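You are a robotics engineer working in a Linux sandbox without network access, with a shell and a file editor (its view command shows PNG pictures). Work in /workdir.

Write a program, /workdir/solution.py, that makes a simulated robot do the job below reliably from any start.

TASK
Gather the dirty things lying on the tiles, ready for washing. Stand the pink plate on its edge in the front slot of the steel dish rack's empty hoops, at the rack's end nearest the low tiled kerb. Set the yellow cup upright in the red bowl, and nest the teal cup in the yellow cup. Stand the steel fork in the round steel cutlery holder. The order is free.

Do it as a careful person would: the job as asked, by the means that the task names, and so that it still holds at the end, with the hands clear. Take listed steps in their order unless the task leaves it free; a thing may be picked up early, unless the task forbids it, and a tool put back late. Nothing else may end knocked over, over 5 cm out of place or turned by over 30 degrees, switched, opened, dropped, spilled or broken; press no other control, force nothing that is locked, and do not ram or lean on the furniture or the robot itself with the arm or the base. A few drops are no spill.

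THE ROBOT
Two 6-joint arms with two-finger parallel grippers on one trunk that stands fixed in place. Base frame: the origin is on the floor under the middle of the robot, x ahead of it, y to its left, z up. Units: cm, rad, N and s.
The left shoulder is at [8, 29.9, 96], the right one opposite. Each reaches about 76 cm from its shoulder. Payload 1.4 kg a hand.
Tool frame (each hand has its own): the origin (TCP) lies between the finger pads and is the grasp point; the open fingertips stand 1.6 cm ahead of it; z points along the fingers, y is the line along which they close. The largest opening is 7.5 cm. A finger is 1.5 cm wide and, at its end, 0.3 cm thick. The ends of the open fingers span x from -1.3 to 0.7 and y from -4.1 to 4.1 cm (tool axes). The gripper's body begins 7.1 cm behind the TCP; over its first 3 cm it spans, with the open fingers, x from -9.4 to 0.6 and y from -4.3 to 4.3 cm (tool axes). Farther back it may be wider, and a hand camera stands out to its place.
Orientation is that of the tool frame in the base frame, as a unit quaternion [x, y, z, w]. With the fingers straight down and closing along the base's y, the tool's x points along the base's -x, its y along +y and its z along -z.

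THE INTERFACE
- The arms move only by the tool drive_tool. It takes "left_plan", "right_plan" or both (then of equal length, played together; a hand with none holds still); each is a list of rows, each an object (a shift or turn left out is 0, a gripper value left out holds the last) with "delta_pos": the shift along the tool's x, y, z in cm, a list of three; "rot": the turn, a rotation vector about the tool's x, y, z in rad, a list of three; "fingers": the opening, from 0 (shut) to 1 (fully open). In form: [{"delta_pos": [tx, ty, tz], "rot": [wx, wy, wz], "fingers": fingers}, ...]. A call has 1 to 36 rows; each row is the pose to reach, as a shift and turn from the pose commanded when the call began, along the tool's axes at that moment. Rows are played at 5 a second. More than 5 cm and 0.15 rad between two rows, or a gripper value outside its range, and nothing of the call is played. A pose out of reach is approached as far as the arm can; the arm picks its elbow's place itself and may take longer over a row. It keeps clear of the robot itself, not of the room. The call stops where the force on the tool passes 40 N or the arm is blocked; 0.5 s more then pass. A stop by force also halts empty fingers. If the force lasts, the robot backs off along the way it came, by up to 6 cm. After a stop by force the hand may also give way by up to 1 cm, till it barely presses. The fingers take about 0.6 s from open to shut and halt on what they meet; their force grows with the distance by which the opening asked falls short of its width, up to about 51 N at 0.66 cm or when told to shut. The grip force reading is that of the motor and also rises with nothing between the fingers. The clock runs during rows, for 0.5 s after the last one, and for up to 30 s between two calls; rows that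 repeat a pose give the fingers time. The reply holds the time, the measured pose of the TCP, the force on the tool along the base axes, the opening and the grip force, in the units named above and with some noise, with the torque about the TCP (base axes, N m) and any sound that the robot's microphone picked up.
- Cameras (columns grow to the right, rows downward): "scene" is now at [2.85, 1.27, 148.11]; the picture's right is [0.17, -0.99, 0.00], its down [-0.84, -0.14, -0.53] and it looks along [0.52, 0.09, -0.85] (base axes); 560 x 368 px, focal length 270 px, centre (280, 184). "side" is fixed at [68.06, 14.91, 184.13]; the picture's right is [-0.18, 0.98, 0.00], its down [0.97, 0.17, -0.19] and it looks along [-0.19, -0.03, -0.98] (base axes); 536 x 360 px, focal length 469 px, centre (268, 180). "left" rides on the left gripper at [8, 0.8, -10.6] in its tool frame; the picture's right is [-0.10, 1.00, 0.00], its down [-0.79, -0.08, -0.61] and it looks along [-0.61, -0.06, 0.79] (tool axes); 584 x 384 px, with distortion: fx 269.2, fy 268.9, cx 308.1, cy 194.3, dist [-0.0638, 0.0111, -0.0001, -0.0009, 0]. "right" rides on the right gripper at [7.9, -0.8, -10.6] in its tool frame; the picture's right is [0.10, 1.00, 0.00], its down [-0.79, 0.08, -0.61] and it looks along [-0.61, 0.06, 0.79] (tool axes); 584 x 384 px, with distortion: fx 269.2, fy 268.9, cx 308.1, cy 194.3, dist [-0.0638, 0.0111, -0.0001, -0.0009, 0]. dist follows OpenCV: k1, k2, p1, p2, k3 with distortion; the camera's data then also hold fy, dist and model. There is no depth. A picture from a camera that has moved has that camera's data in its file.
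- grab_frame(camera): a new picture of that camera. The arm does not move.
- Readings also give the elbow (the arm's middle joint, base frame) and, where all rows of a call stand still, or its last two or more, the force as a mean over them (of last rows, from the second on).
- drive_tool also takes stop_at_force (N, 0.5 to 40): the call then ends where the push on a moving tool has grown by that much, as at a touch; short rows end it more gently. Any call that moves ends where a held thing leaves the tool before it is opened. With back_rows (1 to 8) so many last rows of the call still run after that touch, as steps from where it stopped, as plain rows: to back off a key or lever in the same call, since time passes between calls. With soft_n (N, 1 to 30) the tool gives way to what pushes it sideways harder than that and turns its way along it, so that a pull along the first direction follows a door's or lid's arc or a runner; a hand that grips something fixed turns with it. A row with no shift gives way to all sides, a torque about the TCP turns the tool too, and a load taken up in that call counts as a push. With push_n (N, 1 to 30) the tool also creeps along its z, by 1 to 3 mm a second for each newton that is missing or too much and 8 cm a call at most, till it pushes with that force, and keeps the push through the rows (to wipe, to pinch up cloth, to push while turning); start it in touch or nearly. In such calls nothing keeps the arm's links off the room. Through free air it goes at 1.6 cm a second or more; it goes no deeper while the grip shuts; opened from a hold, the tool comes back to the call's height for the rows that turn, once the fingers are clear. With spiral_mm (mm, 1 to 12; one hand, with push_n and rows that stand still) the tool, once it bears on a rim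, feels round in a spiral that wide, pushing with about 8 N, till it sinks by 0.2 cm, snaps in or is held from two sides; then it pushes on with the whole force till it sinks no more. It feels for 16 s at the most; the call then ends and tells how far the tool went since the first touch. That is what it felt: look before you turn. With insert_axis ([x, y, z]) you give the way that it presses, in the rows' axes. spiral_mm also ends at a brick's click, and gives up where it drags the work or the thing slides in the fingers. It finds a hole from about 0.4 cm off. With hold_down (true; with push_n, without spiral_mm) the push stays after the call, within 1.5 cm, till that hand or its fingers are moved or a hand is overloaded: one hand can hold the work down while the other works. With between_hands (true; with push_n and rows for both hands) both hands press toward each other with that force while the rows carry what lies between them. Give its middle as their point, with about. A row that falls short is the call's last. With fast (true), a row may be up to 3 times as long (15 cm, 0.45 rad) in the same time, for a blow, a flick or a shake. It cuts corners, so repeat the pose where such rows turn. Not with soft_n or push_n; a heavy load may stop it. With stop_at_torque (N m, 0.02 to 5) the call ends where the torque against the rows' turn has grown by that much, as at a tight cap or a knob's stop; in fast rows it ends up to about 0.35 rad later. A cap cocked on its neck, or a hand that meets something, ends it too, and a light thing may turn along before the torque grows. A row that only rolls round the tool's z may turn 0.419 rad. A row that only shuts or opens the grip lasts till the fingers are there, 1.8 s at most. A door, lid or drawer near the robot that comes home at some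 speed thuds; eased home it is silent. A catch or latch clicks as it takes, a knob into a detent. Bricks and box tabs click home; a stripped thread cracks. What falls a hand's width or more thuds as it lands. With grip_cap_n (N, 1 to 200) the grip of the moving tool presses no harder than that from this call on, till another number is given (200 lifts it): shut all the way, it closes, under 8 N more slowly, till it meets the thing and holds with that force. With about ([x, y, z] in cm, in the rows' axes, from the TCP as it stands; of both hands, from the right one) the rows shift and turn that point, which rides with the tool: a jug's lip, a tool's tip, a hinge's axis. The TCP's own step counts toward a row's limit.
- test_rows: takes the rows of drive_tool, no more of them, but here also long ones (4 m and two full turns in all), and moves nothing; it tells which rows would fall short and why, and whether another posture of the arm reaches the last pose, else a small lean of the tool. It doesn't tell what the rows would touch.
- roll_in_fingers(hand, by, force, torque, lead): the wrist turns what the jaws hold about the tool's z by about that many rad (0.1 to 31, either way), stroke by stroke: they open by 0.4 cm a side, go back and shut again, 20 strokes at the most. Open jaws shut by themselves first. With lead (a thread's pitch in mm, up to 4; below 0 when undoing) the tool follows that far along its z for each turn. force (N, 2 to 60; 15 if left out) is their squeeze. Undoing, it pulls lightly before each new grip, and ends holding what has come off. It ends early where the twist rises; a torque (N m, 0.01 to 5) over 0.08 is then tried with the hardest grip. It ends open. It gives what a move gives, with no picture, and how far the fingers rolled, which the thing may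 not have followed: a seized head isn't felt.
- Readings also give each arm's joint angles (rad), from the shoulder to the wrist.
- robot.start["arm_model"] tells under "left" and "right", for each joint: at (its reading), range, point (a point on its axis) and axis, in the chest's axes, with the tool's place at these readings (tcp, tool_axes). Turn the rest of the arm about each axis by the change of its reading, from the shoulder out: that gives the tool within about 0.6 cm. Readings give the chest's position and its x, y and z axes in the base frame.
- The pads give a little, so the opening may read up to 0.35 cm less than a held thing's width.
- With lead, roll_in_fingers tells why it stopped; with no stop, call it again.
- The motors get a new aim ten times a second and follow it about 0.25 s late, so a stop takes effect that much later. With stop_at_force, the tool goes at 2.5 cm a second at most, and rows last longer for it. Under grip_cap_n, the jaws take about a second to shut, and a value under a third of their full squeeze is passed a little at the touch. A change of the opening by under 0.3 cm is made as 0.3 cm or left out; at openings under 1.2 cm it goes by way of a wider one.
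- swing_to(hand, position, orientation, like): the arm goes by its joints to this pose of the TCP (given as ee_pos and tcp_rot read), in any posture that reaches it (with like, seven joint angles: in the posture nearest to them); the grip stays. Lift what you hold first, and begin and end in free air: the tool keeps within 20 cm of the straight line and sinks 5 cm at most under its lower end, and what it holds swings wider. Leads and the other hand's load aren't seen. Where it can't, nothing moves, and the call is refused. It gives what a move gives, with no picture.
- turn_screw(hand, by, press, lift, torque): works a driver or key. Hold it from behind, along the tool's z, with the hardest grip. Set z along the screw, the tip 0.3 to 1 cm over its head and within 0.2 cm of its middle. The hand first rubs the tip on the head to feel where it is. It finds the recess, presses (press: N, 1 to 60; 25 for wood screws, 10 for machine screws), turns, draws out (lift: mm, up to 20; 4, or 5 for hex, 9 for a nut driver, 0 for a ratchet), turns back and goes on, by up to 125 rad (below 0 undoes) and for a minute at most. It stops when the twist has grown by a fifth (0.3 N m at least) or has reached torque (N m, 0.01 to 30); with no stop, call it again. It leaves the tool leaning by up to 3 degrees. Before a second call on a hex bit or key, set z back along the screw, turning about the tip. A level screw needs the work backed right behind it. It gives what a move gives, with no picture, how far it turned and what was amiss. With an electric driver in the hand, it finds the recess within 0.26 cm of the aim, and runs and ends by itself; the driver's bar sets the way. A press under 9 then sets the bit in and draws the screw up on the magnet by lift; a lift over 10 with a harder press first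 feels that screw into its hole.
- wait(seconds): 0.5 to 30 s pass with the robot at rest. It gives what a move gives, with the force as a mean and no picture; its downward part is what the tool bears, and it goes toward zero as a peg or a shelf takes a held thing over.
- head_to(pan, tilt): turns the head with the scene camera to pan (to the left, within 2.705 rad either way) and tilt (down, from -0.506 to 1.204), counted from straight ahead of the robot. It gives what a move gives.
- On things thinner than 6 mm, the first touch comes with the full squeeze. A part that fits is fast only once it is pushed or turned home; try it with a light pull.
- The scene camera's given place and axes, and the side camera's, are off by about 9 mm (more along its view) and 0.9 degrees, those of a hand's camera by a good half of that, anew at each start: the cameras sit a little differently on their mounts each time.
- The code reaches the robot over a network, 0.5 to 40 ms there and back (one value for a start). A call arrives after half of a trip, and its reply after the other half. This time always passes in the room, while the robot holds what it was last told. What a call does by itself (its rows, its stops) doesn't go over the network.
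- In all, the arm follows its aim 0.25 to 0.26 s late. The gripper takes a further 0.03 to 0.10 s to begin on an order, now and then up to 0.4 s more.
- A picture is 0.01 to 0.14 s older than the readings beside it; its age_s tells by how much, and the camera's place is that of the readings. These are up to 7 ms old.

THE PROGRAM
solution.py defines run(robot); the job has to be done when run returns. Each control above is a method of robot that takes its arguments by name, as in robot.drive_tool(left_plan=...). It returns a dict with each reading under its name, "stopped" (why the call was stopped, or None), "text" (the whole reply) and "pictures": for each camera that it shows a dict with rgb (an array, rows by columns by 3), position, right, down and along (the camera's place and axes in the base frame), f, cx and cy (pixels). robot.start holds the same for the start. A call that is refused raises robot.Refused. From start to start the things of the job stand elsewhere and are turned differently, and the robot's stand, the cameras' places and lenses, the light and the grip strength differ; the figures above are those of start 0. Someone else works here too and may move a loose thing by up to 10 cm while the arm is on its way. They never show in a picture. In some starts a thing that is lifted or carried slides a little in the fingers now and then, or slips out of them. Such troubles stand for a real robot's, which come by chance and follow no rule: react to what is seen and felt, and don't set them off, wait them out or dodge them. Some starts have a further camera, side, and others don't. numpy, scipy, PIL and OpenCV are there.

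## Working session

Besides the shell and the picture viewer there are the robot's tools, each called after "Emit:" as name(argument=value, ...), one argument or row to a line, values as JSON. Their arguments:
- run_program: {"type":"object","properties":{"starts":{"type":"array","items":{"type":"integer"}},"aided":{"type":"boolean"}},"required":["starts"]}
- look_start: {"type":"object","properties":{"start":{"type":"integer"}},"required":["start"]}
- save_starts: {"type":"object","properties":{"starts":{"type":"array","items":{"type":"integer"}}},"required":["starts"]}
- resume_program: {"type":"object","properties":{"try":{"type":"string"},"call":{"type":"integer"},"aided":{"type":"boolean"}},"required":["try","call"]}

Start 0 reads:
t: 0.0
left_ee_pos: [27.36, 28.31, 103.36]
left_tcp_rot: [0.0, 1.0, -0.004, 0.0]
left_force: [0.6, 0.1, 1.0]
left_torque: [0.0, 0.04, 0.02]
left_finger_gap: 7.51
left_grasp_force: 0.1
left_joint angles: [0.061, -0.035, 0.0, 1.646, 1.531, 1.562, 0.061]
left_elbow: [7.11, 29.89, 122.42]
right_ee_pos: [39.65, -30.33, 88.39]
right_tcp_rot: [0.001, 1.0, -0.003, -0.001]
right_force: [-0.3, -0.7, -1.0]
right_torque: [-0.03, 0.0, 0.0]
right_finger_gap: 7.51
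right_grasp_force: 0.0
right_joint angles: [-0.005, 0.468, 0.0, 1.63, 1.045, 1.578, -0.005]
right_elbow: [19.88, -30.09, 119.59]
chest position: [-0.0, 0.01, 96.0]
chest axes: [[1.0, 0.0, 0.0], [0.0, 1.0, 0.0], [0.0, 0.0, 1.0]]
head pan, tilt: [0.169, 1.012]
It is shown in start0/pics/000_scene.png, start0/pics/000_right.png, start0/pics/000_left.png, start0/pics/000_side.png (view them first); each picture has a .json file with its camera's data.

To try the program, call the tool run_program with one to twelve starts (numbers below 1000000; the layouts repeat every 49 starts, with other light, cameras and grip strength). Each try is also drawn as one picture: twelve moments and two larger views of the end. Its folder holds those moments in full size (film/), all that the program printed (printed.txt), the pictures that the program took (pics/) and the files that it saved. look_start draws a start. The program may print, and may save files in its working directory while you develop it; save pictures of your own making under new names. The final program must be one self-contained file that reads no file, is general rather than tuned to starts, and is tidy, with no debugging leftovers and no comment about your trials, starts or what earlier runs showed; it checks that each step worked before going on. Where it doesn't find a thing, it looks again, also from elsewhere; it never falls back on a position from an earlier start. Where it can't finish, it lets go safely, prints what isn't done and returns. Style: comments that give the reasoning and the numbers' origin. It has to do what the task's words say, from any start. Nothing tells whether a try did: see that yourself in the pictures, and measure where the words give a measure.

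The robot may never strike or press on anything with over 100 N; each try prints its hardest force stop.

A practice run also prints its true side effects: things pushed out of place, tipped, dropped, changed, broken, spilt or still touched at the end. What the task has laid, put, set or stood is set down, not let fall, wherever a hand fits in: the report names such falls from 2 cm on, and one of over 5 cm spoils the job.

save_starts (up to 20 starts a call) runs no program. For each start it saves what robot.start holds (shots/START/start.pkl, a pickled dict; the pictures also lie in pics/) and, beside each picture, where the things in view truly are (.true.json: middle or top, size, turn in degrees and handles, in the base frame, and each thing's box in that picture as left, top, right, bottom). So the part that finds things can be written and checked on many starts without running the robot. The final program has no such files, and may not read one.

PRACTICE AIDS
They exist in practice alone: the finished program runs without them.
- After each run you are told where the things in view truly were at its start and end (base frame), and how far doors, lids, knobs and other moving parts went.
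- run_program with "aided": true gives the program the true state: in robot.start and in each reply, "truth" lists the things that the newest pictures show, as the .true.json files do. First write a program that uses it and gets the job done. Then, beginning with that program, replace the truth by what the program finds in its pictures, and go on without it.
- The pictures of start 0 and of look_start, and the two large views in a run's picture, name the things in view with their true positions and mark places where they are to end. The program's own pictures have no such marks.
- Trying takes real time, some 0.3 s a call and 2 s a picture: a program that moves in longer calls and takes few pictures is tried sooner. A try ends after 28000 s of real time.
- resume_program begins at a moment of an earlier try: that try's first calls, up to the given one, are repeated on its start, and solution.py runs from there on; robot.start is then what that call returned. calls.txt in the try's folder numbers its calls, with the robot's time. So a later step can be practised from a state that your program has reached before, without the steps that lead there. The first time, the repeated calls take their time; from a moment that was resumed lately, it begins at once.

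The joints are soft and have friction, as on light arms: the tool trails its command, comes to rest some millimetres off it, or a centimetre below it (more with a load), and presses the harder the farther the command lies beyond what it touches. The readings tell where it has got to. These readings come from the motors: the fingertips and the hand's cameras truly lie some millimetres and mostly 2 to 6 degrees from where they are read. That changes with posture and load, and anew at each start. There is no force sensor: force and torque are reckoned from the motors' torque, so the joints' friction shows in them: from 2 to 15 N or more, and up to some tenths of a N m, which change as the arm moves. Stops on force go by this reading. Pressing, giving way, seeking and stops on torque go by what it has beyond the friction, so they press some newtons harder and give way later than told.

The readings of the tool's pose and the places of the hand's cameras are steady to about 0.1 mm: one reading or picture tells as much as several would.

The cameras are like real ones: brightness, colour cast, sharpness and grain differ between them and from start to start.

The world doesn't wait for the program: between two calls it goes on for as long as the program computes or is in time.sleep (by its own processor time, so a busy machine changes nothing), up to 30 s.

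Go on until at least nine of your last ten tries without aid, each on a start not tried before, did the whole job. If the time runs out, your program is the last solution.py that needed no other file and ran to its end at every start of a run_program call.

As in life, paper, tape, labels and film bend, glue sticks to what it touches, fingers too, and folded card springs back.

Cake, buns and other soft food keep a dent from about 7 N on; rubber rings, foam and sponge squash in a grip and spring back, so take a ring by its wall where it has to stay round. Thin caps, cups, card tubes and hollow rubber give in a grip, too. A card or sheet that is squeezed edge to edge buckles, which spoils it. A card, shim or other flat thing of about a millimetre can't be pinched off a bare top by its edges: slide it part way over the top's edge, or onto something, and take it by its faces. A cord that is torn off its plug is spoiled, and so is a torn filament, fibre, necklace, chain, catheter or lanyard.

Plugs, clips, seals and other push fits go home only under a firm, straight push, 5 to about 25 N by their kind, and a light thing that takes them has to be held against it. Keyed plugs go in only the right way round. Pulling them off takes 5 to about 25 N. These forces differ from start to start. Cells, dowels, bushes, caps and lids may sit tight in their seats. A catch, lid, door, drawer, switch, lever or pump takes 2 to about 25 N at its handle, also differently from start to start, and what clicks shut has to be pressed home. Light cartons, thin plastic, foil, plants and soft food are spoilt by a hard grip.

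```bash
cd /workdir; ls -laR . | head -50; nproc; free -g; python3 -V; python3 -c "import cv2, scipy, numpy; print(cv2.__version__, scipy.__version__, numpy.__version__)"; pip list 2>/dev/null
```

```text
.:
total 16
drwxr-xr-x  4 agent agent 4096 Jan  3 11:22 .
drwxr-xr-x 22 root  root  4096 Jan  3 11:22 ..
drwxr-xr-x  2 agent agent 4096 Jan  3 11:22 pics
drwxr-xr-x  3 agent agent 4096 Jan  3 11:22 start0

./pics:
total 8
drwxr-xr-x 2 agent agent 4096 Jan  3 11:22 .
drwxr-xr-x 4 agent agent 4096 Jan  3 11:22 ..

./start0:
total 12
drwxr-xr-x 3 agent agent 4096 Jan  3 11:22 .
drwxr-xr-x 4 agent agent 4096 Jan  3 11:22 ..
drwxr-xr-x 2 agent agent 4096 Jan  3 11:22 pics

./start0/pics:
total 1348
drwxr-xr-x 2 agent agent   4096 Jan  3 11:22 .
drwxr-xr-x 3 agent agent   4096 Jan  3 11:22 ..
-rw-r--r-- 1 agent agent    278 Jan  1  1970 000_left.json
-rw-r--r-- 1 agent agent 358845 Jan  1  1970 000_left.png
-rw-r--r-- 1 agent agent    277 Jan  1  1970 000_right.json
-rw-r--r-- 1 agent agent 283964 Jan  1  1970 000_right.png
-rw-r--r-- 1 agent agent    193 Jan  1  1970 000_scene.json
-rw-r--r-- 1 agent agent 373389 Jan  1  1970 000_scene.png
-rw-r--r-- 1 agent agent    195 Jan  1  1970 000_side.json
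-rw-r--r-- 1 agent agent 330020 Jan  1  1970 000_side.png
2
               total        used        free      shared  buff/cache   available
Mem:               3           0           3           0           0           3
Swap:              0           0           0
Python 3.13.15
4.12.0 1.16.1 2.3.5
```

View /workdir/start0/pics/000_scene.png

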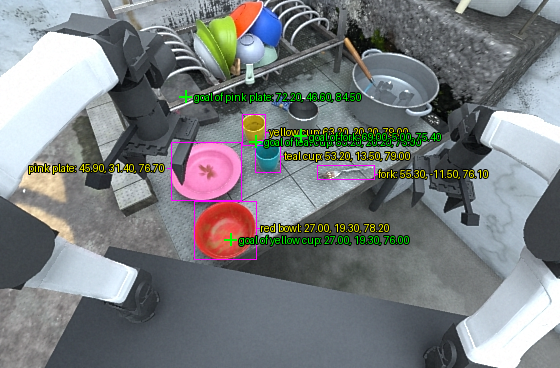

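View /workdir/start0/pics/000_side.png

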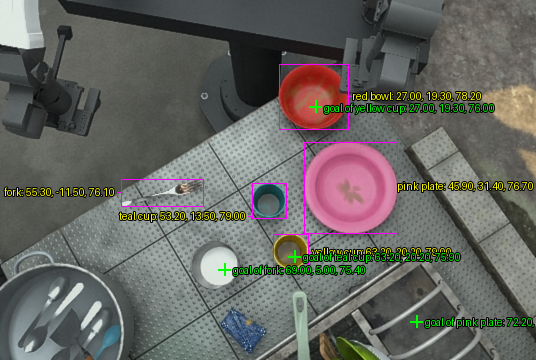

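View /workdir/start0/pics/000_left.png

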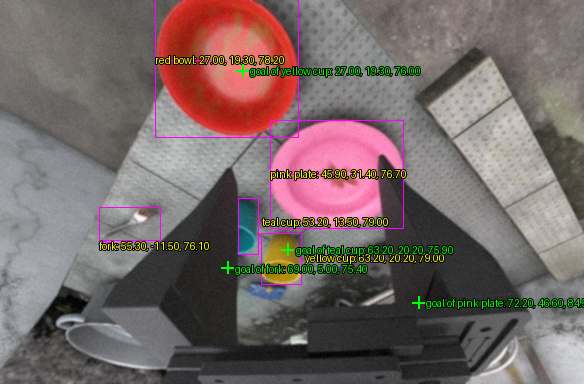

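View /workdir/start0/pics/000_right.png

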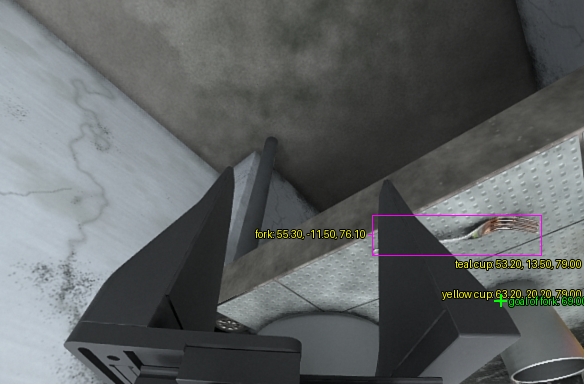

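Emit:
save_starts(
  starts=[0,1,2,3,4,5,6,7,8,9,10,11,12,13,14,15,16,17,18,19],
)

```text
shots/0: start.pkl, pics/000_scene.true.json, pics/000_right.true.json, pics/000_left.true.json, pics/000_side.true.json
shots/1: start.pkl, pics/000_scene.true.json, pics/000_right.true.json, pics/000_left.true.json, pics/000_side.true.json
shots/2: start.pkl, pics/000_scene.true.json, pics/000_right.true.json, pics/000_left.true.json, pics/000_side.true.json
shots/3: start.pkl, pics/000_scene.true.json, pics/000_right.true.json, pics/000_left.true.json, pics/000_side.true.json
shots/4: start.pkl, pics/000_scene.true.json, pics/000_right.true.json, pics/000_left.true.json, pics/000_side.true.json
shots/5: start.pkl, pics/000_scene.true.json, pics/000_right.true.json, pics/000_left.true.json, pics/000_side.true.json
shots/6: start.pkl, pics/000_scene.true.json, pics/000_right.true.json, pics/000_left.true.json, pics/000_side.true.json
shots/7: start.pkl, pics/000_scene.true.json, pics/000_right.true.json, pics/000_left.true.json, pics/000_side.true.json
shots/8: start.pkl, pics/000_scene.true.json, pics/000_right.true.json, pics/000_left.true.json, pics/000_side.true.json
shots/9: start.pkl, pics/000_scene.true.json, pics/000_right.true.json, pics/000_left.true.json, pics/000_side.true.json
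shots/10: start.pkl, pics/000_scene.true.json, pics/000_right.true.json, pics/000_left.true.json, pics/000_side.true.json
shots/11: start.pkl, pics/000_scene.true.json, pics/000_right.true.json, pics/000_left.true.json, pics/000_side.true.json
shots/12: start.pkl, pics/000_scene.true.json, pics/000_right.true.json, pics/000_left.true.json, pics/000_side.true.json
shots/13: start.pkl, pics/000_scene.true.json, pics/000_right.true.json, pics/000_left.true.json, pics/000_side.true.json
shots/14: start.pkl, pics/000_scene.true.json, pics/000_right.true.json, pics/000_left.true.json, pics/000_side.true.json
shots/15: start.pkl, pics/000_scene.true.json, pics/000_right.true.json, pics/000_left.true.json, pics/000_side.true.json
shots/16: start.pkl, pics/000_scene.true.json, pics/000_right.true.json, pics/000_left.true.json, pics/000_side.true.json
shots/17: start.pkl, pics/000_scene.true.json, pics/000_right.true.json, pics/000_left.true.json, pics/000_side.true.json
shots/18: start.pkl, pics/000_scene.true.json, pics/000_right.true.json, pics/000_left.true.json, pics/000_side.true.json
shots/19: start.pkl, pics/000_scene.true.json, pics/000_right.true.json, pics/000_left.true.json, pics/000_side.true.json
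```

```bash
cd /workdir; cat start0/pics/*.json; ls -R shots | head -40
```

```text
{"position": [19.42, 29.19, 114.12], "right": [0.0971, 0.9952, -0.0074], "down": [0.7879, -0.0723, 0.6116], "along": [0.6081, -0.0652, -0.7912], "f": 269.2, "cx": 308.1, "cy": 194.3, "fy": 268.9, "dist": [-0.0638, 0.0111, -0.0001, -0.0009, 0], "model": "radial", "age_s": 0.095}{"position": [31.79, -31.02, 99.06], "right": [-0.0963, 0.9953, -0.0053], "down": [0.7888, 0.0796, 0.6095], "along": [0.6071, 0.0545, -0.7928], "f": 269.2, "cx": 308.1, "cy": 194.3, "fy": 268.9, "dist": [-0.0638, 0.0111, -0.0001, -0.0009, 0], "model": "radial", "age_s": 0.086}{"position": [2.85, 1.27, 148.11], "right": [0.1685, -0.9857, 0.0], "down": [-0.8363, -0.143, -0.5294], "along": [0.5218, 0.0892, -0.8484], "f": 269.5, "cx": 280.0, "cy": 184.0, "age_s": 0.088}{"position": [68.06, 14.91, 184.13], "right": [-0.1774, 0.9841, 0.0], "down": [0.9653, 0.174, -0.1947], "along": [-0.1916, -0.0345, -0.9809], "f": 468.6, "cx": 268.0, "cy": 180.0, "age_s": 0.083}shots:
0
1
10
11
12
13
14
15
16
17
18
19
2
3
4
5
6
7
8
9

shots/0:
pics
start.pkl

shots/0/pics:
000_left.json
000_left.png
000_left.true.json
000_right.json
000_right.png
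000_right.true.json
000_scene.json
000_scene.png
000_scene.true.json
000_side.json
000_side.png
000_side.true.json
```

```bash
cd /workdir; for f in shots/0/pics/*.true.json; do echo $f; cat $f; echo; done; python3 -c "
import pickle
s=pickle.load(open('shots/0/start.pkl','rb'))
for k,v in s.items():
    if k=='pictures':
        for c,p in v.items(): print(c,{a:(b if a!='rgb' else b.shape) for a,b in p.items()})
    else: print(k,':',v)
"
```

```text
shots/0/pics/000_left.true.json
{"time_s": 0.0, "things": [{"name": "pink plate", "centre": [45.9, 31.4, 76.7], "size": [21.4, 20.9, 3.5], "yaw": -47.0, "tilt": 0, "foot_top_z": [75.0, 78.5], "box": [270, 120, 403, 228]}, {"name": "left front plate slot", "top": [72.2, 46.6, 84.5], "size": [21.6, 4.8], "yaw": -47.0}, {"name": "yellow cup", "centre": [63.2, 20.2, 79.0], "size": [7.4, 7.2, 8.0], "yaw": -47.0, "tilt": 0, "foot_top_z": [75.0, 83.0], "box": [261, 233, 301, 284]}, {"name": "dirty bowl", "top": [27.0, 19.3, 76.0], "size": [7.8, 7.8], "yaw": -37.0}, {"name": "teal cup", "centre": [53.2, 13.5, 79.0], "size": [7.4, 7.2, 8.0], "yaw": -90.0, "tilt": 0, "foot_top_z": [75.0, 83.0], "box": [238, 198, 258, 254]}, {"name": "dirty cup", "top": [63.2, 20.2, 75.6], "size": [4.0, 4.0], "yaw": -47.0}, {"name": "fork", "centre": [55.3, -11.5, 76.1], "size": [19.5, 2.5, 2.2], "yaw": 115.0, "tilt": 0, "foot_top_z": [75.0, 77.2], "handles": [[56.4, -14.0, 75.7]], "box": [99, 207, 160, 240]}, {"name": "spoon holder", "top": [69.0, 5.0, 75.4], "size": [6.6, 6.6], "yaw": -97.0}, {"name": "red bowl", "centre": [27.0, 19.3, 78.2], "size": [15.8, 15.4, 6.5], "yaw": -37.0, "tilt": 0, "foot_top_z": [75.0, 81.5], "box": [155, -11, 298, 137]}]}
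shots/0/pics/000_right.true.json
{"time_s": 0.0, "things": [{"name": "pink plate", "centre": [45.9, 31.4, 76.7], "size": [21.4, 20.9, 3.5], "yaw": -47.0, "tilt": 0, "foot_top_z": [75.0, 78.5]}, {"name": "left front plate slot", "top": [72.2, 46.6, 84.5], "size": [21.6, 4.8], "yaw": -47.0}, {"name": "yellow cup", "centre": [63.2, 20.2, 79.0], "size": [7.4, 7.2, 8.0], "yaw": -47.0, "tilt": 0, "foot_top_z": [75.0, 83.0], "box": [591, 268, 618, 324]}, {"name": "dirty bowl", "top": [27.0, 19.3, 76.0], "size": [7.8, 7.8], "yaw": -37.0}, {"name": "teal cup", "centre": [53.2, 13.5, 79.0], "size": [7.4, 7.2, 8.0], "yaw": -90.0, "tilt": 0, "foot_top_z": [75.0, 83.0], "box": [605, 227, 619, 264]}, {"name": "dirty cup", "top": [63.2, 20.2, 75.6], "size": [4.0, 4.0], "yaw": -47.0}, {"name": "fork", "centre": [55.3, -11.5, 76.1], "size": [19.5, 2.5, 2.2], "yaw": 115.0, "tilt": 0, "foot_top_z": [75.0, 77.2], "handles": [[56.4, -14.0, 75.7]], "box": [372, 215, 541, 255]}, {"name": "spoon holder", "top": [69.0, 5.0, 75.4], "size": [6.6, 6.6], "yaw": -97.0}, {"name": "red bowl", "centre": [27.0, 19.3, 78.2], "size": [15.8, 15.4, 6.5], "yaw": -37.0, "tilt": 0, "foot_top_z": [75.0, 81.5]}]}
shots/0/pics/000_scene.true.json
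{"time_s": 0.0, "things": [{"name": "pink plate", "centre": [45.9, 31.4, 76.7], "size": [21.4, 20.9, 3.5], "yaw": -47.0, "tilt": 0, "foot_top_z": [75.0, 78.5], "box": [171, 142, 241, 200]}, {"name": "left front plate slot", "top": [72.2, 46.6, 84.5], "size": [21.6, 4.8], "yaw": -47.0}, {"name": "yellow cup", "centre": [63.2, 20.2, 79.0], "size": [7.4, 7.2, 8.0], "yaw": -47.0, "tilt": 0, "foot_top_z": [75.0, 83.0], "box": [242, 114, 265, 145]}, {"name": "dirty bowl", "top": [27.0, 19.3, 76.0], "size": [7.8, 7.8], "yaw": -37.0}, {"name": "teal cup", "centre": [53.2, 13.5, 79.0], "size": [7.4, 7.2, 8.0], "yaw": -90.0, "tilt": 0, "foot_top_z": [75.0, 83.0], "box": [255, 140, 280, 172]}, {"name": "dirty cup", "top": [63.2, 20.2, 75.6], "size": [4.0, 4.0], "yaw": -47.0}, {"name": "fork", "centre": [55.3, -11.5, 76.1], "size": [19.5, 2.5, 2.2], "yaw": 115.0, "tilt": 0, "foot_top_z": [75.0, 77.2], "handles": [[56.4, -14.0, 75.7]], "box": [317, 165, 374, 179]}, {"name": "spoon holder", "top": [69.0, 5.0, 75.4], "size": [6.6, 6.6], "yaw": -97.0}, {"name": "red bowl", "centre": [27.0, 19.3, 78.2], "size": [15.8, 15.4, 6.5], "yaw": -37.0, "tilt": 0, "foot_top_z": [75.0, 81.5], "box": [194, 201, 256, 259]}]}
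shots/0/pics/000_side.true.json
{"time_s": 0.0, "things": [{"name": "pink plate", "centre": [45.9, 31.4, 76.7], "size": [21.4, 20.9, 3.5], "yaw": -47.0, "tilt": 0, "foot_top_z": [75.0, 78.5], "box": [304, 142, 397, 233]}, {"name": "left front plate slot", "top": [72.2, 46.6, 84.5], "size": [21.6, 4.8], "yaw": -47.0}, {"name": "yellow cup", "centre": [63.2, 20.2, 79.0], "size": [7.4, 7.2, 8.0], "yaw": -47.0, "tilt": 0, "foot_top_z": [75.0, 83.0], "box": [273, 234, 308, 269]}, {"name": "dirty bowl", "top": [27.0, 19.3, 76.0], "size": [7.8, 7.8], "yaw": -37.0}, {"name": "teal cup", "centre": [53.2, 13.5, 79.0], "size": [7.4, 7.2, 8.0], "yaw": -90.0, "tilt": 0, "foot_top_z": [75.0, 83.0], "box": [252, 183, 286, 218]}, {"name": "dirty cup", "top": [63.2, 20.2, 75.6], "size": [4.0, 4.0], "yaw": -47.0}, {"name": "fork", "centre": [55.3, -11.5, 76.1], "size": [19.5, 2.5, 2.2], "yaw": 115.0, "tilt": 0, "foot_top_z": [75.0, 77.2], "handles": [[56.4, -14.0, 75.7]], "box": [121, 179, 203, 206]}, {"name": "spoon holder", "top": [69.0, 5.0, 75.4], "size": [6.6, 6.6], "yaw": -97.0}, {"name": "red bowl", "centre": [27.0, 19.3, 78.2], "size": [15.8, 15.4, 6.5], "yaw": -37.0, "tilt": 0, "foot_top_z": [75.0, 81.5], "box": [279, 64, 348, 129]}]}
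stopped : None
text : t: 0.0
left_ee_pos: [27.36, 28.31, 103.36]
left_tcp_rot: [0.0, 1.0, -0.004, 0.0]
left_force: [0.6, 0.1, 1.0]
left_torque: [0.0, 0.04, 0.02]
left_finger_gap: 7.51
left_grasp_force: 0.1
left_joint angles: [0.061, -0.035, 0.0, 1.646, 1.531, 1.562, 0.061]
left_elbow: [7.11, 29.89, 122.42]
right_ee_pos: [39.65, -30.33, 88.39]
right_tcp_rot: [0.001, 1.0, -0.003, -0.001]
right_force: [-0.3, -0.7, -1.0]
right_torque: [-0.03, 0.0, 0.0]
right_finger_gap: 7.51
right_grasp_force: 0.0
right_joint angles: [-0.005, 0.468, 0.0, 1.63, 1.045, 1.578, -0.005]
right_elbow: [19.88, -30.09, 119.59]
chest position: [-0.0, 0.01, 96.0]
chest axes: [[1.0, 0.0, 0.0], [0.0, 1.0, 0.0], [0.0, 0.0, 1.0]]
head pan, tilt: [0.169, 1.012]
t : 0.0
left_ee_pos : [27.36, 28.31, 103.36]
left_tcp_rot : [0.0, 1.0, -0.004, 0.0]
left_force : [0.6, 0.1, 1.0]
left_torque : [0.0, 0.04, 0.02]
left_finger_gap : 7.51
left_grasp_force : 0.1
left_joint angles : [0.061, -0.035, 0.0, 1.646, 1.531, 1.562, 0.061]
left_elbow : [7.11, 29.89, 122.42]
right_ee_pos : [39.65, -30.33, 88.39]
right_tcp_rot : [0.001, 1.0, -0.003, -0.001]
right_force : [-0.3, -0.7, -1.0]
right_torque : [-0.03, 0.0, 0.0]
right_finger_gap : 7.51
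right_grasp_force : 0.0
right_joint angles : [-0.005, 0.468, 0.0, 1.63, 1.045, 1.578, -0.005]
right_elbow : [19.88, -30.09, 119.59]
chest position : [-0.0, 0.01, 96.0]
chest axes : [[1.0, 0.0, 0.0], [0.0, 1.0, 0.0], [0.0, 0.0, 1.0]]
head pan, tilt : [0.169, 1.012]
scene {'position': array([  2.85,   1.27, 148.11]), 'right': array([ 0.1685, -0.9857,  0.    ]), 'down': array([-0.8363, -0.143 , -0.5294]), 'along': array([ 0.5218,  0.0892, -0.8484]), 'f': 269.5, 'cx': 280.0, 'cy': 184.0, 'age_s': 0.088, 'rgb': (368, 560, 3)}
right {'position': array([ 31.79, -31.02,  99.06]), 'right': array([-0.0963,  0.9953, -0.0053]), 'down': array([0.7888, 0.0796, 0.6095]), 'along': array([ 0.6071,  0.0545, -0.7928]), 'f': 269.2, 'cx': 308.1, 'cy': 194.3, 'fy': 268.9, 'dist': array([-0.0638,  0.0111, -0.0001, -0.0009,  0.    ]), 'model': 'radial', 'age_s': 0.086, 'rgb': (384, 584, 3)}
left {'position': array([ 19.42,  29.19, 114.12]), 'right': array([ 0.0971,  0.9952, -0.0074]), 'down': array([ 0.7879, -0.0723,  0.6116]), 'along': array([ 0.6081, -0.0652, -0.7912]), 'f': 269.2, 'cx': 308.1, 'cy': 194.3, 'fy': 268.9, 'dist': array([-0.0638,  0.0111, -0.0001, -0.0009,  0.    ]), 'model': 'radial', 'age_s': 0.095, 'rgb': (384, 584, 3)}
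side {'position': array([ 68.06,  14.91, 184.13]), 'right': array([-0.1774,  0.9841,  0.    ]), 'down': array([ 0.9653,  0.174 , -0.1947]), 'along': array([-0.1916, -0.0345, -0.9809]), 'f': 468.6, 'cx': 268.0, 'cy': 180.0, 'age_s': 0.083, 'rgb': (360, 536, 3)}
arm_model : {'left': {'at': [0.06039, -0.03438, 0.0, 1.6455, 1.53048, 1.56259, 0.06074], 'range': [[-2.58309, 3.01942], [-1.53589, 2.05949], [0.0, 0.0], [0.03491, 3.05433], [-1.53589, 1.53589], [0.03491, 3.10669], [-2.05949, 2.05949]], 'point': [[6.0, 30.0, -4.09], [8.0, 29.88, 0.0], [8.0, 29.88, 0.0], [7.09, 29.93, 26.38], [31.77, 28.44, 31.39], [35.71, 28.2, 23.99], [31.76, 28.41, 20.46]], 'axis': [[0.0, 0.0, -1.0], [0.0603, 0.9982, 0.0], [0.0, 0.0, 0.0], [0.0603, 0.9982, 0.0], [0.0603, 0.9982, 0.0], [0.9982, -0.0603, 0.0], [0.0005, 0.0082, 1.0]], 'slides': [False, False, False, False, False, False, False], 'tcp': [27.36, 28.31, 7.37], 'tool_axes': [[-1.0, -0.0004, 0.0005], [-0.0004, 1.0, -0.0082], [-0.0005, -0.0082, -1.0]]}, 'right': {'at': [-0.00559, 0.46845, 0.0, 1.62979, 1.0451, 1.5776, -0.00436], 'range': [[-2.58309, 3.01942], [-1.53589, 2.05949], [0.0, 0.0], [0.03491, 3.05433], [-1.53589, 1.53589], [0.03491, 3.10669], [-2.05949, 2.05949]], 'point': [[6.0, -30.0, -4.09], [8.0, -30.01, 0.0], [8.0, -30.01, 0.0], [19.92, -30.08, 23.56], [44.11, -30.21, 16.41], [48.04, -30.24, 9.0], [44.09, -30.24, 5.48]], 'axis': [[0.0, 0.0, 1.0], [0.0056, 1.0, 0.0], [0.0, 0.0, 0.0], [0.0056, 1.0, 0.0], [0.0056, 1.0, 0.0], [-1.0, 0.0056, 0.0019], [-0.0019, -0.0067, -1.0]], 'slides': [False, False, False, False, False, False, False], 'tcp': [39.66, -30.32, -7.61], 'tool_axes': [[-1.0, 0.0012, 0.0019], [0.0012, 1.0, -0.0067], [-0.0019, -0.0067, -1.0]]}}
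```

Emit:
save_starts(
  starts=[20,21,22,23,24,25,26,27,28,29,30,31,32,33,34,35,36,37,38,39],
)

```text
shots/20: start.pkl, pics/000_scene.true.json, pics/000_right.true.json, pics/000_left.true.json, pics/000_side.true.json
shots/21: start.pkl, pics/000_scene.true.json, pics/000_right.true.json, pics/000_left.true.json, pics/000_side.true.json
shots/22: start.pkl, pics/000_scene.true.json, pics/000_right.true.json, pics/000_left.true.json, pics/000_side.true.json
shots/23: start.pkl, pics/000_scene.true.json, pics/000_right.true.json, pics/000_left.true.json, pics/000_side.true.json
shots/24: start.pkl, pics/000_scene.true.json, pics/000_right.true.json, pics/000_left.true.json, pics/000_side.true.json
shots/25: start.pkl, pics/000_scene.true.json, pics/000_right.true.json, pics/000_left.true.json, pics/000_side.true.json
shots/26: start.pkl, pics/000_scene.true.json, pics/000_right.true.json, pics/000_left.true.json, pics/000_side.true.json
shots/27: start.pkl, pics/000_scene.true.json, pics/000_right.true.json, pics/000_left.true.json, pics/000_side.true.json
shots/28: start.pkl, pics/000_scene.true.json, pics/000_right.true.json, pics/000_left.true.json, pics/000_side.true.json
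shots/29: start.pkl, pics/000_scene.true.json, pics/000_right.true.json, pics/000_left.true.json, pics/000_side.true.json
shots/30: start.pkl, pics/000_scene.true.json, pics/000_right.true.json, pics/000_left.true.json, pics/000_side.true.json
shots/31: start.pkl, pics/000_scene.true.json, pics/000_right.true.json, pics/000_left.true.json, pics/000_side.true.json
shots/32: start.pkl, pics/000_scene.true.json, pics/000_right.true.json, pics/000_left.true.json, pics/000_side.true.json
shots/33: start.pkl, pics/000_scene.true.json, pics/000_right.true.json, pics/000_left.true.json, pics/000_side.true.json
shots/34: start.pkl, pics/000_scene.true.json, pics/000_right.true.json, pics/000_left.true.json, pics/000_side.true.json
shots/35: start.pkl, pics/000_scene.true.json, pics/000_right.true.json, pics/000_left.true.json, pics/000_side.true.json
shots/36: start.pkl, pics/000_scene.true.json, pics/000_right.true.json, pics/000_left.true.json, pics/000_side.true.json
shots/37: start.pkl, pics/000_scene.true.json, pics/000_right.true.json, pics/000_left.true.json, pics/000_side.true.json
shots/38: start.pkl, pics/000_scene.true.json, pics/000_right.true.json, pics/000_left.true.json, pics/000_side.true.json
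shots/39: start.pkl, pics/000_scene.true.json, pics/000_right.true.json, pics/000_left.true.json, pics/000_side.true.json
```

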